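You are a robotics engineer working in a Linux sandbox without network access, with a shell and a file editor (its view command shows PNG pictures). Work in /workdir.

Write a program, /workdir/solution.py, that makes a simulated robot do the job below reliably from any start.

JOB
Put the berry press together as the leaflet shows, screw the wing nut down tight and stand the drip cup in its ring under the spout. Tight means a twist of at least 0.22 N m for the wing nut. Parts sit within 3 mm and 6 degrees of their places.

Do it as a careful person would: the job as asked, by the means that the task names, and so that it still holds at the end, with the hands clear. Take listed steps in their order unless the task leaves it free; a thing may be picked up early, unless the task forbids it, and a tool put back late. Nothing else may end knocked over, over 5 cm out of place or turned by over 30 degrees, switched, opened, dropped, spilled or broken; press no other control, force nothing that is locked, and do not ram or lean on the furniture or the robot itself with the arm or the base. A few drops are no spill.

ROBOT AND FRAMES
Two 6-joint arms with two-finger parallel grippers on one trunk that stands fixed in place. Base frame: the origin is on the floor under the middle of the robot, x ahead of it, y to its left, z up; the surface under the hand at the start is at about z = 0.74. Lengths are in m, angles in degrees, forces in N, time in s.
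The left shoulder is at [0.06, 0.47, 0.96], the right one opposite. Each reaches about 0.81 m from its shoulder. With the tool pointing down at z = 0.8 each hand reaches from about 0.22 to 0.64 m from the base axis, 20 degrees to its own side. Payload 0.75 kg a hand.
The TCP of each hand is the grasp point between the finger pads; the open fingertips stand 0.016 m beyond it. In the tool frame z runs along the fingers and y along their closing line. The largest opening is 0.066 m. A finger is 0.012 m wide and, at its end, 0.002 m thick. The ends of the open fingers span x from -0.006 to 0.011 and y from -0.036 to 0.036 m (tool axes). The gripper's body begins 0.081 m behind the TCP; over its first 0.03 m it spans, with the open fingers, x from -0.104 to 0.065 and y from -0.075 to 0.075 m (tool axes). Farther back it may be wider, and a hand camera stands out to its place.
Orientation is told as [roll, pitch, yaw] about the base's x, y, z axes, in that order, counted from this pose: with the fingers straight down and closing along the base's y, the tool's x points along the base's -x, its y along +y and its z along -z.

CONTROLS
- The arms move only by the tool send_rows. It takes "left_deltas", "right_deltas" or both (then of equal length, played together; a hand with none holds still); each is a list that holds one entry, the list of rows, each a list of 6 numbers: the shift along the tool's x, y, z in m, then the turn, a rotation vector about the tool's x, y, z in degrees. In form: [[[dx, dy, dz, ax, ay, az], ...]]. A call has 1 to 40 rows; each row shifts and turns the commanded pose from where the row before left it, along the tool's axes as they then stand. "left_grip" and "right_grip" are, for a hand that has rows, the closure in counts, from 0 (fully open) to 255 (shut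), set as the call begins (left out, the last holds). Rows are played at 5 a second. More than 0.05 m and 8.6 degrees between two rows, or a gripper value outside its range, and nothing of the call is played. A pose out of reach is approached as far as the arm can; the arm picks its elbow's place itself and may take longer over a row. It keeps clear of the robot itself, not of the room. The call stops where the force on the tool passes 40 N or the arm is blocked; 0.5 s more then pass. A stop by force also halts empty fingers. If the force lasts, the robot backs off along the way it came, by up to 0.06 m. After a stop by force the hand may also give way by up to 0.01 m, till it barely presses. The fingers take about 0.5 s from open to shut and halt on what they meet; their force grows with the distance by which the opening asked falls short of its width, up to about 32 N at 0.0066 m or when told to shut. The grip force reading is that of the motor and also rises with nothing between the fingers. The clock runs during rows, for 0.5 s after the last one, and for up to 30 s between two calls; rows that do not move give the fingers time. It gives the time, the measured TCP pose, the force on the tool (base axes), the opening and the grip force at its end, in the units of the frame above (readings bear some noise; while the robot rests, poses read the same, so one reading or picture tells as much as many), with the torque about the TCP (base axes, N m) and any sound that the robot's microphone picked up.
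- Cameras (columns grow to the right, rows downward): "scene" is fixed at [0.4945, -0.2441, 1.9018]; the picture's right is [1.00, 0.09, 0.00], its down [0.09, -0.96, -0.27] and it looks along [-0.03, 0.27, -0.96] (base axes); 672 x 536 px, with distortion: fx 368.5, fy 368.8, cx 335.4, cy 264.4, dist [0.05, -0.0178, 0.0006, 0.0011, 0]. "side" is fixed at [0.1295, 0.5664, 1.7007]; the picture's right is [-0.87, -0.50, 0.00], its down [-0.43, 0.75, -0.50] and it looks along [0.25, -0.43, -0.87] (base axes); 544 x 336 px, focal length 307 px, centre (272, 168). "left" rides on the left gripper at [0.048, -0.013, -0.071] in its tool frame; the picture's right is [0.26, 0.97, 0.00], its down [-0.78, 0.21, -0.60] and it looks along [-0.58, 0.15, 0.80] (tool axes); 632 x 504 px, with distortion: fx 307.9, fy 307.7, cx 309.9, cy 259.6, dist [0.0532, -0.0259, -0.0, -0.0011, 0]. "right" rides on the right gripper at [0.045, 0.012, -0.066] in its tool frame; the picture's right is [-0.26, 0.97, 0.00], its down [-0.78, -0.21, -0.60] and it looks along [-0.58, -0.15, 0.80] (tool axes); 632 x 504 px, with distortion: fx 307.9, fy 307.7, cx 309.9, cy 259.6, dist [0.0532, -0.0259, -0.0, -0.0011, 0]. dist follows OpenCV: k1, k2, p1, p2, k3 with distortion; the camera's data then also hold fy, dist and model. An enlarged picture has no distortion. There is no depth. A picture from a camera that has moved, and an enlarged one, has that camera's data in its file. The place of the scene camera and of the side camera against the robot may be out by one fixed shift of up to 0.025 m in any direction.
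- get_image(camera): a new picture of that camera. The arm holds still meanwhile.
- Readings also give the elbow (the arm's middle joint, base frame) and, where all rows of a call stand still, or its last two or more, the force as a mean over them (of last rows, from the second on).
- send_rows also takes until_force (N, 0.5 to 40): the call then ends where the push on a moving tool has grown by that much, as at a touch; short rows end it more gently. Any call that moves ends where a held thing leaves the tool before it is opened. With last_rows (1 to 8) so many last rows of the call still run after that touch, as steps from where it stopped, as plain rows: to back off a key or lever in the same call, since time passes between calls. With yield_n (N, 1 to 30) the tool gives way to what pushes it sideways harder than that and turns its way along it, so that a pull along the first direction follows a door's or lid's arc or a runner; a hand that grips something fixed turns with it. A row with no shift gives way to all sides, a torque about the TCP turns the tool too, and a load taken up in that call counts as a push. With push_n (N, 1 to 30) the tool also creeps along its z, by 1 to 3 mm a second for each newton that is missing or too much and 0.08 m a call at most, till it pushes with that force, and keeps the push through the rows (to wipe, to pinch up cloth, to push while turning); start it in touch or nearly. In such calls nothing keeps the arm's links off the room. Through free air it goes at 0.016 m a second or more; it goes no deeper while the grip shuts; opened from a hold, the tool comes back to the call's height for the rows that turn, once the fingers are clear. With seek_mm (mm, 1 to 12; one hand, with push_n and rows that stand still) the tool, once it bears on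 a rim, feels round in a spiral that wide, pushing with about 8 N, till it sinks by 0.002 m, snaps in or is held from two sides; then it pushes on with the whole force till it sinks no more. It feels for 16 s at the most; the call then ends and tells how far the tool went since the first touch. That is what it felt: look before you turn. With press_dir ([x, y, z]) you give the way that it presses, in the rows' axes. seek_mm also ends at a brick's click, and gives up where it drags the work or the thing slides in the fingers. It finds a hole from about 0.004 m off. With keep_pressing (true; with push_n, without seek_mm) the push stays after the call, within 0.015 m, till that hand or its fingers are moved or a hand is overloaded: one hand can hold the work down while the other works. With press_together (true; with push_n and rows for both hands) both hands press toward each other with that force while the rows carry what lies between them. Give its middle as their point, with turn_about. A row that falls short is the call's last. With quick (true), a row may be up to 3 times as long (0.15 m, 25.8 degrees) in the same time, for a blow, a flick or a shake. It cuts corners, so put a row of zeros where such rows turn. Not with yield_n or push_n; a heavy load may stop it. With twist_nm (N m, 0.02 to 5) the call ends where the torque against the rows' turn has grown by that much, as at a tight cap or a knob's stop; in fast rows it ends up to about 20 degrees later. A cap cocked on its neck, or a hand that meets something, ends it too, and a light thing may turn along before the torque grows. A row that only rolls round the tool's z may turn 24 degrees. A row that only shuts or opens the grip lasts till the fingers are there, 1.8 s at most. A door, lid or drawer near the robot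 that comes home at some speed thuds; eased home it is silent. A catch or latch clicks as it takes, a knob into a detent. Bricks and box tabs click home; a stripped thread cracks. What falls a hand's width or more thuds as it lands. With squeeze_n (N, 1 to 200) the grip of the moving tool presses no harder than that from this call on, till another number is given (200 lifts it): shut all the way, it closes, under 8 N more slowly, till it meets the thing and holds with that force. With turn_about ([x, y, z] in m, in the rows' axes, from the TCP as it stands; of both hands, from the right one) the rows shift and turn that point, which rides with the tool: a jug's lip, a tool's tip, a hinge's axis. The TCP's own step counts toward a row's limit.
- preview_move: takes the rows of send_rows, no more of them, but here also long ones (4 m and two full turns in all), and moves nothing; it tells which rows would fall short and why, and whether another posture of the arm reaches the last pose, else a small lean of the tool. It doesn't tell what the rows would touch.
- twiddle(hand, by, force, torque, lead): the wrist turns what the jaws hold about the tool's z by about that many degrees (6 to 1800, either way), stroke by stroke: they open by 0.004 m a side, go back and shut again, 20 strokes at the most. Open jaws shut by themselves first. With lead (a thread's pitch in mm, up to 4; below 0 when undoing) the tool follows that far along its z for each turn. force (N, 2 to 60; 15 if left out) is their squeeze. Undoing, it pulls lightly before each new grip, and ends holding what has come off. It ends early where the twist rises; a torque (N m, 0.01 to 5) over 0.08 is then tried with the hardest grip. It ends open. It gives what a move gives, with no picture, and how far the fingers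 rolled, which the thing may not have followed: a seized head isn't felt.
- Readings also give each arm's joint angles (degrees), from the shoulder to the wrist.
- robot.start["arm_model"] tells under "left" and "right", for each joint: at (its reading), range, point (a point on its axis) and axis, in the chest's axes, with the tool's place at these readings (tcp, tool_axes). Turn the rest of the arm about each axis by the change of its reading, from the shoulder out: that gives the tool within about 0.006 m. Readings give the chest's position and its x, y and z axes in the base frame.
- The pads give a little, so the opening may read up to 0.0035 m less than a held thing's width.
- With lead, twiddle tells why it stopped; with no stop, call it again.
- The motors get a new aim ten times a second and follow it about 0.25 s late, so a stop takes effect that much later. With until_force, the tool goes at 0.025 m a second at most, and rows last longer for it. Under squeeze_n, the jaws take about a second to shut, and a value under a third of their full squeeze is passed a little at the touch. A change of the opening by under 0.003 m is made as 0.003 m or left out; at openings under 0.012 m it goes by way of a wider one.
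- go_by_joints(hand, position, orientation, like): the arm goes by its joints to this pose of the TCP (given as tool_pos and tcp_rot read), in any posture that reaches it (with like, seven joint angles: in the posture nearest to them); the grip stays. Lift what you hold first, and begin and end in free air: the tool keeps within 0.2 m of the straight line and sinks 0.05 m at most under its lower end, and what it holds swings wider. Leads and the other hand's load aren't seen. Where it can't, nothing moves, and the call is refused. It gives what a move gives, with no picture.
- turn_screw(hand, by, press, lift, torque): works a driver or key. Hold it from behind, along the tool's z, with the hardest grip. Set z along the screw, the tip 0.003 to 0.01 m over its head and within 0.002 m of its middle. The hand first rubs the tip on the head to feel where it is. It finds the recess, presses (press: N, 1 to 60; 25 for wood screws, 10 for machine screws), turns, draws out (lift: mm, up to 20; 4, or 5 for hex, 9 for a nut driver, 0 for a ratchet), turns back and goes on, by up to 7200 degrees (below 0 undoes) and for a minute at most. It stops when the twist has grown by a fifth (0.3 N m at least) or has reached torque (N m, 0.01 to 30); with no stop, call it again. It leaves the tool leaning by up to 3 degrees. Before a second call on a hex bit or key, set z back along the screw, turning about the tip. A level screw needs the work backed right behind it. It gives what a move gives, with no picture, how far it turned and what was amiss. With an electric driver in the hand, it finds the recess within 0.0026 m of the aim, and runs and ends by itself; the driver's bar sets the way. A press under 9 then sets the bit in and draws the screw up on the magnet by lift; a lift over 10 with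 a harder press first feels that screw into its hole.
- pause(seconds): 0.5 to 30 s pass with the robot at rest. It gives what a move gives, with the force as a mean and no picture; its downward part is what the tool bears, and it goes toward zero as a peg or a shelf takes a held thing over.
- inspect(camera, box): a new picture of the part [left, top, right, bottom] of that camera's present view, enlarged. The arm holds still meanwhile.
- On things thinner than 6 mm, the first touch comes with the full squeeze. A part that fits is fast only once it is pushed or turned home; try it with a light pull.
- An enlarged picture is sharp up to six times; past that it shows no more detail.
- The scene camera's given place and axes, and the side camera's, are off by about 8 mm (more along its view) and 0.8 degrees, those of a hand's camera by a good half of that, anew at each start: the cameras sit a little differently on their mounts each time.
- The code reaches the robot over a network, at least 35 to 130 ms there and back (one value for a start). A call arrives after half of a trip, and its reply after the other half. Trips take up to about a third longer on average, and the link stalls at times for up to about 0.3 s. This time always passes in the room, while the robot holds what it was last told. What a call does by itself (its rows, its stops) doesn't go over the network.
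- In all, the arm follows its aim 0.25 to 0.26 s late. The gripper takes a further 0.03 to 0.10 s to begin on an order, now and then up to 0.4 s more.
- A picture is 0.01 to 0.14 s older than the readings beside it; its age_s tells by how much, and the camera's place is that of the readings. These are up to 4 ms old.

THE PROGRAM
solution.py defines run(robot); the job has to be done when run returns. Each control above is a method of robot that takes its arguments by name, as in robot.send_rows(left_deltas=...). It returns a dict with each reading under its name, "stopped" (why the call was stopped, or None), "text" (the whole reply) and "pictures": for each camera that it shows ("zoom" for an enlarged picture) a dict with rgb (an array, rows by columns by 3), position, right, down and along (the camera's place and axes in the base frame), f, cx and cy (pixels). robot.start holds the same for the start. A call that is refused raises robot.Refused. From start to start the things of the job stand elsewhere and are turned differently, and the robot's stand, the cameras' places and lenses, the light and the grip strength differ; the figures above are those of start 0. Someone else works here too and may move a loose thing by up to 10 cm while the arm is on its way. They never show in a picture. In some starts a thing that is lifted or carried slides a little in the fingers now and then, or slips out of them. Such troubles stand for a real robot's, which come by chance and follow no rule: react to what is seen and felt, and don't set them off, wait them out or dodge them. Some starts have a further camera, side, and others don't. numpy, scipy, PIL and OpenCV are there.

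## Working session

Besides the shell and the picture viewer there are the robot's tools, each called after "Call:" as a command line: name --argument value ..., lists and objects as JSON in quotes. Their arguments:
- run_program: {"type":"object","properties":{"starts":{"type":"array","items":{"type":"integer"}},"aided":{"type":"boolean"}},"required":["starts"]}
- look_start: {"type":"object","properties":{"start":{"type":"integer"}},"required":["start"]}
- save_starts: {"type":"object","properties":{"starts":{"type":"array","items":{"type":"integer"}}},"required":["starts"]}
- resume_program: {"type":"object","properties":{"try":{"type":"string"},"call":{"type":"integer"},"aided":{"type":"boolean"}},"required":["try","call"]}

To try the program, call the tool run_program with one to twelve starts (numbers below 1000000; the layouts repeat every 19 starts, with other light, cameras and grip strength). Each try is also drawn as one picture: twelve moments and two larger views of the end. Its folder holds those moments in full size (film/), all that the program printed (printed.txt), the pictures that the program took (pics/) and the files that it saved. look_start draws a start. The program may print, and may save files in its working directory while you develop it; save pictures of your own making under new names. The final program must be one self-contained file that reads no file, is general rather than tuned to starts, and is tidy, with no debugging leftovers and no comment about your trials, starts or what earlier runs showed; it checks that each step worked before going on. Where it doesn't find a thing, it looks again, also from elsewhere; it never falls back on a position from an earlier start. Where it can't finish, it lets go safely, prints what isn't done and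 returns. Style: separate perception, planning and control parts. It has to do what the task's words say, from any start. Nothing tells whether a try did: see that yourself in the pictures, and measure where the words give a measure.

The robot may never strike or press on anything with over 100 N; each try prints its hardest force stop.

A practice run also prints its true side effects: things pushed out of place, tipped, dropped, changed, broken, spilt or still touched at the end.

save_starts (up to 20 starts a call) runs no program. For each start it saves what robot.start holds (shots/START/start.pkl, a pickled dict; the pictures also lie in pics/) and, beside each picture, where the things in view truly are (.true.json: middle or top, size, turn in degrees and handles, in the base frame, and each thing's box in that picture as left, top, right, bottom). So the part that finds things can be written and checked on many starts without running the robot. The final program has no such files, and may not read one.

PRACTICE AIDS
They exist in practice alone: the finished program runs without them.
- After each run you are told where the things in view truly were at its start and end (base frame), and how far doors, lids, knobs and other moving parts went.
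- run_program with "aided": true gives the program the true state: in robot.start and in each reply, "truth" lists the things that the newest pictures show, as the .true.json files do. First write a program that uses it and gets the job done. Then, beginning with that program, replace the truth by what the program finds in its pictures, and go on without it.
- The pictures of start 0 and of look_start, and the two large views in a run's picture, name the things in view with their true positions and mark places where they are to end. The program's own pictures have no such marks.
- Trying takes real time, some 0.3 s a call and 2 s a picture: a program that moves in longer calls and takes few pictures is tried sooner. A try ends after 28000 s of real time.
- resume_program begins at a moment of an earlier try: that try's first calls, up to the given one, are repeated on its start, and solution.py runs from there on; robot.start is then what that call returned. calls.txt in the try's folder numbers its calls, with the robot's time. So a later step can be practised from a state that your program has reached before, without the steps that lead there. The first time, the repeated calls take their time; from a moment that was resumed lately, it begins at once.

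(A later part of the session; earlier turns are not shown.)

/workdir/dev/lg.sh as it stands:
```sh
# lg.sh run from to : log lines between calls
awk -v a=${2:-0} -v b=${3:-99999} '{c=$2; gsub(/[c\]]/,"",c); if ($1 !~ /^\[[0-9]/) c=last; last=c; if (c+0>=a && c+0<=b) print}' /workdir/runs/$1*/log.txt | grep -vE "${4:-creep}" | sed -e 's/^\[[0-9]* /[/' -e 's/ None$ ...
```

Call:
run_program --starts '[30,31,32,34,36]'

```text
start 30: the program ran to its end; ended at 1727 s after 888 calls; force stops 0; side effects: none; picture: runs/034_start30/film.png
truly, at the start (base frame, m): sieve disc middle [0.331, -0.441, 0.759], turned -87.0 degrees; basket stave middle [0.448, 0.377, 0.779], turned 117.0 degrees; basket stave middle [0.52, 0.278, 0.787], turned 64.0 degrees; basket stave middle [0.533, 0.324, 0.779], turned -132.0 degrees; basket stave middle [0.293, 0.176, 0.787], turned 164.0 degrees; basket stave middle [0.355, 0.218, 0.787], turned 34.0 degrees; basket stave middle [0.454, 0.243, 0.787], turned 25.0 degrees; basket stave middle [0.65, 0.012, 0.779], turned 151.0 degrees; basket stave middle [0.586, -0.072, 0.779], turned 107.0 degrees; steel hoop middle [0.524, 0.095, 0.761], turned 112.0 degrees; press plate middle [0.351, -0.633, 0.777], turned 13.0 degrees; spacer block middle [0.471, -0.455, 0.753], turned 61.0 degrees; spacer block middle [0.63, -0.242, 0.745], turned -140.0 degrees; thrust washer middle [0.448, -0.583, 0.76], turned -87.0 degrees; drip cup middle [0.507, -0.553, 0.765], turned 96.0 degrees; wing nut middle [0.724, -0.455, 0.752], turned 131.0 degrees
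truly, at the end (base frame, m): sieve disc middle [0.439, -0.13, 0.825], turned -176.0 degrees; basket stave middle [0.477, -0.091, 0.853], turned -135.0 degrees; basket stave middle [0.493, -0.13, 0.853], turned 0.0 degrees; basket stave middle [0.383, -0.13, 0.853], turned 180.0 degrees; basket stave middle [0.4, -0.091, 0.853], turned -45.0 degrees; basket stave middle [0.438, -0.185, 0.853], turned 90.0 degrees; basket stave middle [0.438, -0.075, 0.853], turned 90.0 degrees; basket stave middle [0.477, -0.169, 0.853], turned 135.0 degrees; basket stave middle [0.399, -0.169, 0.853], turned -135.0 degrees; steel hoop middle [0.438, -0.13, 0.881], turned 91.0 degrees; press plate middle [0.438, -0.13, 0.866], turned 136.0 degrees; spacer block middle [0.438, -0.13, 0.901], turned -147.0 degrees; spacer block middle [0.438, -0.129, 0.912], turned -138.0 degrees; thrust washer middle [0.439, -0.13, 0.922], turned -118.0 degrees; drip cup middle [0.439, -0.263, 0.775], turned 129.0 degrees; wing nut middle [0.438, -0.13, 0.938], turned 172.0 degrees
The press is together, the nut is tight, the cup is in its ring.

start 31: the program ran to its end; ended at 911 s after 512 calls; force stops 0; side effects: bp sieve is still touched; picture: runs/034_start31/film.png
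truly, at the start (base frame, m): sieve disc middle [0.321, -0.189, 0.759], turned 174.0 degrees; basket stave middle [0.335, 0.604, 0.779], turned 45.0 degrees; basket stave middle [0.286, 0.439, 0.787], turned 104.0 degrees; basket stave middle [0.429, 0.424, 0.787], turned 15.0 degrees; basket stave middle [0.427, 0.362, 0.787], turned 32.0 degrees; basket stave middle [0.437, 0.316, 0.787], turned -103.0 degrees; basket stave middle [0.492, 0.289, 0.787], turned -16.0 degrees; basket stave middle [0.575, 0.237, 0.747], turned 140.0 degrees; basket stave middle [0.584, 0.177, 0.779], turned -25.0 degrees; steel hoop middle [0.574, 0.439, 0.76], turned 0.0 degrees; press plate middle [0.443, -0.133, 0.778], turned 176.0 degrees; spacer block middle [0.642, 0.174, 0.745], turned 82.0 degrees; spacer block middle [0.586, -0.302, 0.753], turned -5.0 degrees; thrust washer middle [0.431, -0.31, 0.76], turned -88.0 degrees; drip cup middle [0.595, -0.038, 0.757], turned -164.0 degrees; wing nut middle [0.64, -0.151, 0.752], turned 87.0 degrees
truly, at the end (base frame, m): sieve disc middle [0.267, -0.605, 1.296], turned 57.0 degrees; basket stave middle [0.335, 0.604, 0.779], turned 45.0 degrees; basket stave middle [0.286, 0.439, 0.787], turned 104.0 degrees; basket stave middle [0.429, 0.424, 0.787], turned 15.0 degrees; basket stave middle [0.427, 0.362, 0.787], turned 32.0 degrees; basket stave middle [0.437, 0.316, 0.787], turned -103.0 degrees; basket stave middle [0.492, 0.289, 0.787], turned -16.0 degrees; basket stave middle [0.575, 0.237, 0.747], turned 140.0 degrees; basket stave middle [0.584, 0.177, 0.779], turned -25.0 degrees; steel hoop middle [0.574, 0.439, 0.76], turned 0.0 degrees; press plate middle [0.443, -0.133, 0.778], turned 176.0 degrees;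 spacer block middle [0.642, 0.174, 0.745], turned 82.0 degrees; spacer block middle [0.586, -0.302, 0.753], turned -5.0 degrees; thrust washer middle [0.431, -0.31, 0.76], turned -88.0 degrees; drip cup middle [0.595, -0.038, 0.757], turned -164.0 degrees; wing nut middle [0.64, -0.151, 0.752], turned 87.0 degrees
sieve disc: the sieve disc does not go in
sieve disc: the sieve disc does not go in
sieve disc: there is no place for the sieve disc
sieve disc: the sieve disc does not go all the way down
sieve disc: there is no place for the sieve disc
sieve disc: the sieve disc does not go in
sieve disc: there is no place for the sieve disc
sieve disc: there is no place for the sieve disc
sieve disc: there is no place for the sieve disc
sieve disc: there is no place for the sieve disc
sieve disc: there is no place for the sieve disc
sieve disc: there is no place for the sieve disc
sieve disc: there is no place for the sieve disc
sieve disc: there is no place for the sieve disc
sieve disc: there is no place for the sieve disc
sieve disc: there is no place for the sieve disc
sieve disc: there is no place for the sieve disc
sieve disc: there is no place for the sieve disc
sieve disc: there is no place for the sieve disc
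sieve disc: there is no place for the sieve disc
Giving up: sieve disc did not work out
Not done: sieve disc, stave 2, stave 4, stave 6, stave 5, stave 3, stave 1, stave 7, stave 8, hoop, press plate, lower spacer block, upper spacer block, thrust washer, wing nut, drip cup, tightening the wing nut

start 32: the program ran to its end; ended at 1497 s after 727 calls; force stops 0; side effects: none; picture: runs/034_start32/film.png
truly, at the start (base frame, m): sieve disc middle [0.363, -0.149, 0.759], turned 78.0 degrees; basket stave middle [0.397, 0.255, 0.779], turned 173.0 degrees; basket stave middle [0.508, 0.539, 0.787], turned 53.0 degrees; basket stave middle [0.442, 0.57, 0.779], turned -80.0 degrees; basket stave middle [0.288, 0.167, 0.779], turned -8.0 degrees; basket stave middle [0.591, 0.243, 0.779], turned -78.0 degrees; basket stave middle [0.493, 0.241, 0.76], turned -90.0 degrees; basket stave middle [0.664, 0.291, 0.779], turned -95.0 degrees; basket stave middle [0.431, 0.516, 0.787], turned 107.0 degrees; steel hoop middle [0.578, 0.418, 0.763], turned 94.0 degrees; press plate middle [0.465, -0.427, 0.77], turned -160.0 degrees; spacer block middle [0.651, 0.141, 0.745], turned -44.0 degrees; spacer block middle [0.664, -0.343, 0.75], turned 77.0 degrees; thrust washer middle [0.493, -0.298, 0.76], turned -91.0 degrees; drip cup middle [0.386, -0.248, 0.765], turned 61.0 degrees; wing nut middle [0.697, -0.184, 0.752], turned 163.0 degrees
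truly, at the end (base frame, m): sieve disc middle [0.438, 0.12, 0.825], turned 3.0 degrees; basket stave middle [0.438, 0.065, 0.853], turned -90.0 degrees; basket stave middle [0.399, 0.081, 0.853], turned -135.0 degrees; basket stave middle [0.493, 0.12, 0.853], turned 0.0 degrees; basket stave middle [0.477, 0.081, 0.853], turned -46.0 degrees; basket stave middle [0.438, 0.175, 0.853], turned -90.0 degrees; basket stave middle [0.477, 0.158, 0.853], turned -135.0 degrees; basket stave middle [0.383, 0.12, 0.853], turned 180.0 degrees; basket stave middle [0.4, 0.159, 0.853], turned 135.0 degrees; steel hoop middle [0.437, 0.121, 0.881], turned 90.0 degrees; press plate middle [0.438, 0.119, 0.866], turned 92.0 degrees; spacer block middle [0.437, 0.12, 0.901], turned -14.0 degrees; spacer block middle [0.438, 0.12, 0.912], turned 150.0 degrees; thrust washer middle [0.438, 0.12, 0.922], turned -167.0 degrees; drip cup middle [0.438, -0.014, 0.775], turned -29.0 degrees; wing nut middle [0.438, 0.12, 0.938], turned -160.0 degrees
The press is together, the nut is tight, the cup is in its ring.

start 34: the program ran to its end; ended at 1753 s after 893 calls; force stops 0; side effects: none; picture: runs/034_start34/film.png
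truly, at the start (base frame, m): sieve disc middle [0.383, -0.361, 0.759], turned 75.0 degrees; basket stave middle [0.359, 0.1, 0.787], turned 69.0 degrees; basket stave middle [0.299, 0.148, 0.787], turned 132.0 degrees; basket stave middle [0.29, 0.197, 0.787], turned -171.0 degrees; basket stave middle [0.532, 0.389, 0.779], turned 50.0 degrees; basket stave middle [0.421, 0.333, 0.787], turned 95.0 degrees; basket stave middle [0.291, 0.388, 0.779], turned 105.0 degrees; basket stave middle [0.593, 0.045, 0.779], turned 35.0 degrees; basket stave middle [0.64, -0.057, 0.779], turned 27.0 degrees; steel hoop middle [0.555, 0.189, 0.762], turned 1.0 degrees; press plate middle [0.369, -0.54, 0.778], turned -83.0 degrees; spacer block middle [0.49, -0.591, 0.745], turned 88.0 degrees; spacer block middle [0.544, -0.315, 0.753], turned -132.0 degrees; thrust washer middle [0.458, -0.51, 0.76], turned -90.0 degrees; drip cup middle [0.596, -0.534, 0.765], turned -67.0 degrees; wing nut middle [0.578, -0.429, 0.76], turned 15.0 degrees
truly, at the end (base frame, m): sieve disc middle [0.438, -0.081, 0.825], turned -83.0 degrees; basket stave middle [0.438, -0.135, 0.853], turned 90.0 degrees; basket stave middle [0.477, -0.119, 0.853], turned 135.0 degrees; basket stave middle [0.493, -0.08, 0.853], turned -180.0 degrees; basket stave middle [0.383, -0.08, 0.853], turned 180.0 degrees; basket stave middle [0.477, -0.041, 0.853], turned -135.0 degrees; basket stave middle [0.438, -0.025, 0.853], turned -90.0 degrees; basket stave middle [0.399, -0.119, 0.853], turned 45.0 degrees; basket stave middle [0.399, -0.041, 0.853], turned -45.0 degrees; steel hoop middle [0.438, -0.081, 0.881], turned -89.0 degrees; press plate middle [0.439, -0.079, 0.866], turned 169.0 degrees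; spacer block middle [0.438, -0.08, 0.901], turned -2.0 degrees; spacer block middle [0.438, -0.079, 0.912], turned 108.0 degrees; thrust washer middle [0.439, -0.08, 0.922], turned 165.0 degrees; drip cup middle [0.438, -0.214, 0.775], turned -80.0 degrees; wing nut middle [0.438, -0.08, 0.938], turned 32.0 degrees
sieve disc: the right arm stopped: stopped in row 6 (right hand): the held thing left the tool; the commanded pose is now the measured one
sieve disc: the sieve disc is not where it was
The press is together, the nut is tight, the cup is in its ring.

start 36: the program ran to its end; ended at 1609 s after 799 calls; force stops 0; side effects: none; picture: runs/034_start36/film.png
truly, at the start (base frame, m): sieve disc middle [0.358, -0.366, 0.759], turned -1.0 degrees; basket stave middle [0.319, 0.398, 0.747], turned -153.0 degrees; basket stave middle [0.36, 0.161, 0.787], turned 0.0 degrees; basket stave middle [0.366, 0.428, 0.779], turned 104.0 degrees; basket stave middle [0.596, 0.174, 0.787], turned 35.0 degrees; basket stave middle [0.582, 0.054, 0.779], turned 46.0 degrees; basket stave middle [0.285, -0.097, 0.779], turned 49.0 degrees; basket stave middle [0.291, 0.195, 0.787], turned -5.0 degrees; basket stave middle [0.631, 0.014, 0.779], turned -102.0 degrees; steel hoop middle [0.526, 0.322, 0.76], turned 81.0 degrees; press plate middle [0.383, -0.48, 0.778], turned -77.0 degrees; spacer block middle [0.62, -0.13, 0.745], turned -48.0 degrees; spacer block middle [0.517, -0.416, 0.753], turned 19.0 degrees; thrust washer middle [0.476, -0.534, 0.76], turned -88.0 degrees; drip cup middle [0.635, -0.243, 0.757], turned 28.0 degrees; wing nut middle [0.604, -0.459, 0.76], turned 76.0 degrees
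truly, at the end (base frame, m): sieve disc middle [0.438, -0.081, 0.825], turned -106.0 degrees; basket stave middle [0.383, -0.08, 0.853], turned 0.0 degrees; basket stave middle [0.493, -0.08, 0.853], turned 0.0 degrees; basket stave middle [0.476, -0.041, 0.853], turned -135.0 degrees; basket stave middle [0.438, -0.135, 0.853], turned 90.0 degrees; basket stave middle [0.399, -0.119, 0.853], turned 45.0 degrees; basket stave middle [0.476, -0.119, 0.853], turned 135.0 degrees; basket stave middle [0.438, -0.025, 0.853], turned -90.0 degrees; basket stave middle [0.399, -0.042, 0.853], turned 135.0 degrees; steel hoop middle [0.44, -0.08, 0.881], turned -89.0 degrees; press plate middle [0.439, -0.08, 0.866], turned 167.0 degrees; spacer block middle [0.439, -0.081, 0.912], turned -48.0 degrees; spacer block middle [0.438, -0.08, 0.901], turned -103.0 degrees; thrust washer middle [0.438, -0.08, 0.922], turned -166.0 degrees; drip cup middle [0.437, -0.214, 0.775], turned 103.0 degrees; wing nut middle [0.438, -0.08, 0.938], turned 11.0 degrees
The press is together, the nut is tight, the cup is in its ring.
```

```bash
cd /workdir; bash dev/lg.sh 034_start31 0 520 'creep|   lower|try ([3-9]|1[0-9]) ' | head -150 | cut -c1-170
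```

```text
[c21] survey [('stave', 0.67)] 16
[c31] mount left 1.0 [-8.1, 1.9, 2.0]mm [-0.1, -0.5, 0.4]deg
[c31] press 0.86 0.87 [17.7, 3.5, -2.7]mm [1.2, -0.7, 3.5]deg [0.23, 0.21, 0.35]
[c31] offsets left [-0.2, -1.5, 1.3, -1.4, -0.0, 2.7] [-47.0, 8.0, 89.0, 0.0, 78.0, 1.0]
[c31] press 0.83 0.8 [-4.5, -10.8, 2.2]mm [-1.2, 1.1, -0.6]deg [0.19, 0.42, 0.28]
[c31] offsets left [0.2, -1.5, 1.6, -1.5, -0.8, 3.8] [-19.0, -3.0, 131.0, -73.0, 29.0, -132.0]
[c31] press 0.88 0.88 [-1.3, -1.1, -3.2]mm [-0.4, 0.3, -0.4]deg [0.25, 0.15, 0.28]
[c31] offsets left [0.3, -1.3, 1.2, -1.3, -0.5, 3.9] [-68.0, -2.0, 122.0, 59.0, 44.0, 123.0]
[c43] mount right 0.99 [1.7, 3.3, -9.3]mm [-0.0, 0.0, -0.2]deg
[c43] press 0.84 0.85 [1.1, 17.8, 15.1]mm [4.0, 1.2, -1.5]deg [0.21, 0.2, 0.23]
[c43] offsets right [1.0, 0.5, -0.3, -3.5, 1.9, 0.6] [52.0, 28.0, 70.0, 13.0, 63.0, -3.0]
[c43] press 0.84 0.82 [-3.2, 5.1, -2.9]mm [0.6, -0.0, 0.5]deg [0.27, 0.14, 0.21]
[c43] offsets right [0.8, 0.4, -0.5, -3.4, 2.5, 0.3] [77.0, 37.0, 70.0, -52.0, 47.0, 169.0]
[c43] press 0.91 0.81 [4.9, 1.3, 4.3]mm [0.7, -0.7, -0.4]deg [0.17, 0.2, 0.17]
[c43] offsets right [0.9, 0.2, -0.0, -3.8, 2.4, 0.9] [41.0, 25.0, 101.0, 94.0, 36.0, 71.0]
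[c43] ##### sieve disc
[c43] ===== at[31,-19]:r 0.7 w26z15 t45 o48 > sieve:r 1.2 w26z15 t45 o41
[c46] see sieve disc 0.95 0.88 [0.7, -1.3, 1.9]mm [0.0, -0.4, -0.0]deg
[c46] chain at[32,-19]:r 0.7 w26z15 t45 o48 > sieve:r 1.2 w26z15 t45 o41
[c49] see sieve disc 0.95 0.78 [-0.4, -0.1, -0.5]mm [0.0, -0.1, -0.0]deg
[c52] at part [-1.1, 0.0, 0.1]
[c54] closed [24.5, 26.0]
[c59] held 0 0.87 0.86 [-0.5, -0.1, -0.3]mm [0.1, -0.0, 0.1]deg [0.04, 0.04, 0.08]
[c59] press 0.85 0.08 [3.1, 2.3, 0.8]mm [0.3, -0.4, -0.0]deg [0.26, 0.55, 0.58]
[c59] slip [0.0, 0.5, -1.0]mm [0.1, 0.2, -0.3]deg
[c62] held 0 0.87 0.87 [0.0, -0.0, -0.0]mm [-0.0, -0.1, -0.0]deg [0.04, 0.04, 0.08]
[c62] press 0.86 0.09 [2.8, 1.9, 0.2]mm [0.2, -0.4, 0.0]deg [0.3, 0.48, 0.54]
[c65] try 0 [0.3, 1.7, 134.9]mm [0.3, 0.0, 0.3]deg
[c71] try 1 [1.2, 1.0, 133.8]mm [-0.1, 0.6, -0.6]deg
[c77] try 2 [0.9, -0.0, 132.1]mm [-0.1, -0.2, -0.2]deg
[c82] held 0 0.84 0.84 [-0.0, 0.0, 0.0]mm [0.0, -0.1, 0.0]deg [0.04, 0.04, 0.08]
[c82] press 0.9 0.09 [2.8, 1.8, -0.0]mm [0.3, -0.4, 0.0]deg [0.57, 0.51, 1.52]
[c101] held 0 0.85 0.85 [-0.1, 0.0, -0.2]mm [-0.0, -0.8, -0.0]deg [0.04, 0.04, 0.08]
[c101] press 0.9 0.09 [2.7, 1.8, -0.4]mm [0.2, -0.4, 0.1]deg [0.56, 0.5, 1.45]
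[c117] held 0 0.89 0.88 [-0.3, 0.0, -0.6]mm [-0.0, -2.4, -0.0]deg [0.04, 0.04, 0.08]
[c117] press 0.88 0.09 [2.8, 1.5, -0.6]mm [0.1, -0.4, 0.1]deg [0.57, 0.5, 1.45]
[c134] held 0 0.87 0.87 [-0.0, -0.0, -0.1]mm [0.1, -0.4, 0.1]deg [0.04, 0.04, 0.08]
[c134] press 0.83 0.12 [2.8, 1.4, -0.3]mm [0.3, -0.4, 0.0]deg [0.48, 0.48, 0.98]
[c151] held 0 0.88 0.88 [-0.2, -0.0, -0.4]mm [0.1, -1.7, 0.1]deg [0.04, 0.04, 0.08]
[c151] press 0.81 0.11 [2.5, 1.3, -0.2]mm [0.2, -0.4, 0.1]deg [0.5, 0.49, 1.09]
[c170] held 0 0.89 0.89 [-0.1, 0.0, -0.2]mm [-0.0, -0.7, -0.0]deg [0.04, 0.04, 0.08]
[c170] press 0.83 0.11 [2.9, 1.8, 0.3]mm [0.3, -0.5, -0.0]deg [0.47, 0.49, 1.04]
[c171] TROUBLE sieve disc the sieve disc does not go in
[c174] held 0 0.86 0.86 [-0.1, -0.0, 0.1]mm [0.0, 0.0, 0.0]deg [0.04, 0.05, 0.08]
[c174] press 0.82 0.09 [3.1, 1.6, -0.5]mm [0.2, -0.5, -0.0]deg [0.5, 0.49, 1.3]
[c174] slip [0.0, -0.0, 0.1]mm [-0.0, -0.0, 0.0]deg
[c177] held 0 0.87 0.86 [0.0, 0.0, -0.0]mm [-0.0, -0.0, -0.0]deg [0.04, 0.05, 0.08]
[c177] press 0.88 0.11 [3.2, 1.4, -0.5]mm [0.2, -0.6, -0.0]deg [0.45, 0.47, 1.04]
[c180] try 0 [0.5, 3.1, 133.2]mm [-0.1, -0.2, 0.1]deg
[c184] try 1 [0.6, 0.5, 131.8]mm [-0.1, -0.1, 0.1]deg
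[c189] try 2 [0.1, -0.9, 130.9]mm [-0.3, -0.0, 0.4]deg
[c193] held 0 0.87 0.87 [-0.2, 0.0, -0.5]mm [0.0, -1.6, 0.0]deg [0.04, 0.05, 0.08]
[c193] press 0.87 0.11 [3.2, 1.3, -0.1]mm [0.2, -0.6, -0.1]deg [0.46, 0.47, 1.08]
[c212] held 0 0.85 0.84 [-0.0, -0.0, -0.0]mm [0.0, -0.1, 0.0]deg [0.04, 0.05, 0.08]
[c212] press 0.87 0.11 [2.7, 1.5, 0.3]mm [0.1, -0.5, 0.1]deg [0.44, 0.48, 1.02]
[c229] held 0 0.88 0.86 [-0.2, -0.0, -0.3]mm [0.0, -1.1, 0.0]deg [0.04, 0.05, 0.08]
[c229] press 0.86 0.12 [3.0, 1.5, -0.2]mm [0.2, -0.6, 0.0]deg [0.43, 0.47, 0.98]
[c248] held 0 0.88 0.87 [0.0, 0.0, -0.0]mm [0.0, -0.1, 0.0]deg [0.04, 0.05, 0.08]
[c248] press 0.86 0.13 [2.8, 1.1, -0.4]mm [0.1, -0.5, 0.1]deg [0.38, 0.47, 0.83]
[c266] held 0 0.88 0.87 [-0.0, -0.0, -0.0]mm [0.0, -0.0, 0.0]deg [0.04, 0.05, 0.08]
[c266] press 0.85 0.12 [2.6, 1.4, -0.4]mm [0.2, -0.5, 0.1]deg [0.41, 0.48, 0.92]
[c286] held 0 0.9 0.88 [0.0, -0.0, -0.0]mm [0.0, -0.1, 0.0]deg [0.04, 0.05, 0.08]
[c286] press 0.87 0.12 [3.2, 1.4, -0.1]mm [0.2, -0.5, 0.0]deg [0.4, 0.47, 0.95]
[c287] TROUBLE sieve disc the sieve disc does not go in
[c287] TROUBLE sieve disc there is no place for the sieve disc
[c290] held 0 0.89 0.87 [-0.0, -0.0, 0.1]mm [0.0, 0.0, 0.0]deg [0.04, 0.05, 0.08]
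[c290] press 0.84 0.12 [3.0, 1.4, -0.3]mm [0.1, -0.5, 0.1]deg [0.43, 0.49, 1.07]
[c290] slip [0.0, -0.0, 0.0]mm [-0.0, -0.0, -0.0]deg
[c293] held 0 0.88 0.87 [0.0, -0.0, -0.0]mm [-0.0, -0.0, 0.0]deg [0.04, 0.05, 0.08]
[c293] press 0.86 0.12 [2.9, 1.7, -0.2]mm [0.2, -0.5, 0.0]deg [0.4, 0.48, 0.92]
[c296] try 0 [-1.2, 0.8, 136.1]mm [-0.1, 0.5, 0.2]deg
[c301] try 1 [0.8, 1.7, 134.9]mm [0.3, -0.1, -0.0]deg
[c306] try 2 [0.3, 0.0, 132.4]mm [-0.1, -0.0, -0.0]deg
[c310] held 0 0.86 0.86 [-0.1, 0.0, -0.3]mm [-0.0, -1.0, -0.1]deg [0.04, 0.05, 0.08]
[c310] press 0.84 0.11 [3.0, 1.6, 0.1]mm [0.2, -0.6, -0.0]deg [0.42, 0.48, 0.99]
[c328] held 0 0.86 0.86 [0.0, -0.0, -0.0]mm [0.0, -0.1, 0.0]deg [0.04, 0.05, 0.08]
[c328] press 0.85 0.12 [2.9, 1.5, -0.1]mm [0.2, -0.5, -0.0]deg [0.39, 0.48, 0.9]
[c344] held 0 0.86 0.86 [-0.1, -0.0, -0.1]mm [-0.0, -0.5, -0.0]deg [0.04, 0.05, 0.08]
[c344] press 0.87 0.12 [2.8, 1.4, -0.3]mm [0.1, -0.6, -0.0]deg [0.35, 0.48, 0.8]
[c363] held 0 0.84 0.84 [0.0, 0.0, -0.1]mm [0.0, -0.2, 0.0]deg [0.04, 0.05, 0.08]
[c363] press 0.88 0.12 [2.8, 1.4, 0.1]mm [0.2, -0.5, -0.0]deg [0.35, 0.48, 0.82]
[c381] held 0 0.86 0.85 [0.0, -0.0, -0.0]mm [0.0, -0.1, 0.0]deg [0.04, 0.05, 0.08]
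[c381] press 0.85 0.13 [2.5, 1.5, -0.2]mm [0.2, -0.5, 0.1]deg [0.36, 0.48, 0.81]
[c388] in 15 [0.6, -2.3, 126.3]mm [0.3, 0.2, 0.0]deg
[c396] down [0.6, 1.0, 58.6]mm [0.9, 0.0, -0.1]deg
[c397] TROUBLE sieve disc the sieve disc does not go all the way down
[c397] TROUBLE sieve disc there is no place for the sieve disc
[c400] held 0 0.86 0.86 [-0.0, -0.0, 0.0]mm [0.0, 0.0, 0.0]deg [0.04, 0.05, 0.08]
[c400] press 0.8 0.13 [3.1, 1.5, -0.1]mm [0.2, -0.5, -0.0]deg [0.4, 0.5, 0.95]
[c400] slip [0.0, -0.0, 0.0]mm [-0.0, -0.0, -0.0]deg
[c403] held 0 0.84 0.84 [0.0, 0.0, -0.1]mm [-0.0, -0.1, -0.0]deg [0.04, 0.05, 0.09]
[c403] press 0.84 0.13 [2.8, 1.4, -0.2]mm [0.1, -0.5, 0.1]deg [0.36, 0.49, 0.85]
[c406] try 0 [1.8, 1.8, 132.9]mm [-0.1, -0.1, -0.3]deg
[c411] try 1 [0.1, 0.9, 132.9]mm [-0.2, 0.0, 0.0]deg
[c415] try 2 [0.1, 0.1, 133.5]mm [0.0, -0.2, 0.0]deg
[c419] held 0 0.85 0.85 [-0.1, -0.0, -0.2]mm [0.0, -0.9, 0.0]deg [0.04, 0.05, 0.08]
[c419] press 0.85 0.12 [2.8, 1.7, -0.0]mm [0.2, -0.6, -0.1]deg [0.38, 0.48, 0.9]
[c436] held 0 0.86 0.85 [-0.0, -0.0, 0.0]mm [0.0, -0.1, 0.0]deg [0.04, 0.05, 0.08]
[c436] press 0.9 0.13 [2.6, 1.5, -0.4]mm [0.2, -0.5, 0.0]deg [0.34, 0.47, 0.73]
[c454] held 0 0.86 0.85 [-0.0, 0.0, -0.0]mm [-0.0, -0.1, -0.0]deg [0.04, 0.05, 0.08]
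[c454] press 0.87 0.13 [2.8, 1.3, -0.1]mm [0.1, -0.5, 0.0]deg [0.35, 0.48, 0.77]
[c472] held 0 0.86 0.85 [-0.0, -0.0, 0.0]mm [0.0, -0.0, 0.0]deg [0.04, 0.05, 0.08]
[c472] press 0.87 0.13 [2.9, 1.2, -0.2]mm [0.1, -0.6, -0.1]deg [0.34, 0.48, 0.67]
[c491] held 0 0.86 0.86 [0.0, 0.0, -0.0]mm [0.0, -0.1, 0.0]deg [0.04, 0.05, 0.08]
[c491] press 0.92 0.13 [2.7, 1.6, 0.0]mm [0.2, -0.5, -0.0]deg [0.34, 0.48, 0.7]
[c509] held 0 0.86 0.86 [0.0, 0.0, -0.0]mm [0.0, -0.1, -0.0]deg [0.04, 0.05, 0.08]
[c509] press 0.87 0.13 [2.8, 1.4, -0.3]mm [0.1, -0.5, 0.0]deg [0.35, 0.48, 0.72]
[c510] TROUBLE sieve disc the sieve disc does not go in
[c510] TROUBLE sieve disc there is no place for the sieve disc
[c510] TROUBLE sieve disc there is no place for the sieve disc
[c510] TROUBLE sieve disc there is no place for the sieve disc
[c510] TROUBLE sieve disc there is no place for the sieve disc
[c510] TROUBLE sieve disc there is no place for the sieve disc
[c510] TROUBLE sieve disc there is no place for the sieve disc
[c510] TROUBLE sieve disc there is no place for the sieve disc
[c510] TROUBLE sieve disc there is no place for the sieve disc
[c510] TROUBLE sieve disc there is no place for the sieve disc
[c510] TROUBLE sieve disc there is no place for the sieve disc
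[c510] TROUBLE sieve disc there is no place for the sieve disc
[c510] TROUBLE sieve disc there is no place for the sieve disc
[c510] TROUBLE sieve disc there is no place for the sieve disc
[c510] TROUBLE sieve disc there is no place for the sieve disc
[c512] cpu 62.114721412 MB 313.29296875
```

```bash
cd /workdir; python3 dev/m.py 034_start31 "[10,11,12,16]" 2 1.3; cat src/35_calibration.py; bash dev/lg.sh 034_start31 62 82 creep; bash dev/lg.sh 034_start31 382 397 creep
```

```text
class Calibration:
    """Kalman filter for the errors of the joints' readings and of the scene camera's place.

    Its state also holds the pose of the press, which serves as the common landmark.
    """

    PARTS = {"left": slice(0, 6), "right": slice(6, 12), "scene": slice(12, 18), "press": slice(18, 24)}
    UNMODELLED = (1.5 * MM, 0.45 * DEG)

    def __init__(self, scene, press):
        self.offsets = {hand: np.zeros(6) for hand in HANDS}
        self.scene, self.press = scene, press
        joints = np.diag((np.array([1.2, 1.2, 1.2, 2.5, 2.0, 1.5]) * DEG) ** 2)
        self.cov = block_diag(joints, joints, spread(15 * MM, 1 * DEG),
                              spread((40 * MM, 40 * MM, 1 * MM), (0.05 * DEG, 0.05 * DEG, 6 * DEG)))

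    def sensitivity(self, arm, T, own):
        """How a body at T seems to move, seen from an arm or the scene camera, per error of the state."""
        H = np.zeros((6, 24))
        if arm is None:
            name, origin, J = "scene", self.scene[:3, 3], np.eye(6)
        else:
            name, origin, J = arm.name, arm.pose[:3, 3], arm.kin.jacobian(arm.q)
        H[:, self.PARTS[name]] = -lever(T[:3, 3] - origin) @ J
        if own is None:
            H[:, self.PARTS["press"]] = np.eye(6)
        return H

    def doubt(self, arm, T, own=None):
        """Covariance of the apparent pose of the press, or of another body whose own covariance is given."""
        H = self.sensitivity(arm, T, own)
        cov = H @ self.cov @ H.T + (0 if own is None else own)
        if arm is None:
            return cov + spread(0.3 * MM, 0.2 * DEG)
        return cov + spread_about(T, arm.pose[:3, 3], spread(*self.UNMODELLED))

    def learn(self, arm, fit, T, own=None):
        """Takes in a fit that had T and its doubt() as the prior."""
        prior = self.doubt(arm, T, own)
        gain = self.cov @ self.sensitivity(arm, T, own).T @ np.linalg.inv(prior)
        change = gain @ step_between(T, fit.T)
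        self.cov = self.cov - gain @ (prior - fit.cov) @ gain.T
        for hand in HANDS:
            self.offsets[hand] = self.offsets[hand] + change[self.PARTS[hand]]
        self.scene = moved(self.scene, change[self.PARTS["scene"]])
        self.press = moved(self.press, change[self.PARTS["press"]])
[c62] held 0 0.87 0.87 [0.0, -0.0, -0.0]mm [-0.0, -0.1, -0.0]deg [0.04, 0.04, 0.08]
[c62] press 0.86 0.09 [2.8, 1.9, 0.2]mm [0.2, -0.4, 0.0]deg [0.3, 0.48, 0.54]
[c65] try 0 [0.3, 1.7, 134.9]mm [0.3, 0.0, 0.3]deg
[c66]    lower [130.4, 4.0] 5.4
[c67]    lower [127.4, 5.3] 5.3
[c68]    lower [124.4, 8.3] 7.7
[c71] try 1 [1.2, 1.0, 133.8]mm [-0.1, 0.6, -0.6]deg
[c72]    lower [130.4, 2.3] 0.3
[c73]    lower [127.4, 5.3] 2.7
[c74]    lower [124.4, 8.1] 4.2
[c77] try 2 [0.9, -0.0, 132.1]mm [-0.1, -0.2, -0.2]deg
[c78]    lower [130.4, 2.1] -2.0
[c79]    lower [127.4, 4.7] 0.7
[c80]    lower [124.4, 7.8] 0.6
[c82] held 0 0.84 0.84 [-0.0, 0.0, 0.0]mm [0.0, -0.1, 0.0]deg [0.04, 0.04, 0.08]
[c82] press 0.9 0.09 [2.8, 1.8, -0.0]mm [0.3, -0.4, 0.0]deg [0.57, 0.51, 1.52]
[c384] try 15 [-0.1, -1.3, 133.2]mm [0.2, -0.1, 0.2]deg
[c385]    lower [130.4, 0.9] 4.7
[c386]    lower [127.4, 3.1] 5.5
[c387]    lower [124.4, 4.1] 5.8
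[c388]    lower [121.4, 4.9] 5.6
[c388] in 15 [0.6, -2.3, 126.3]mm [0.3, 0.2, 0.0]deg
[c389]    lower [109.7, 5.8] 0.9
[c390]    lower [97.9, 7.6] 0.6
[c391]    lower [86.2, 7.1] 1.3
[c392]    lower [74.4, 4.5] -1.6
[c393]    lower [62.7, 7.4] -0.1
[c394]    lower [58.8, 5.8] -2.0
[c395]    lower [55.0, 5.4] -1.1
[c396]    lower [51.1, 7.5] -1.7
[c396] down [0.6, 1.0, 58.6]mm [0.9, 0.0, -0.1]deg
[c397] TROUBLE sieve disc the sieve disc does not go all the way down
[c397] TROUBLE sieve disc there is no place for the sieve disc
```

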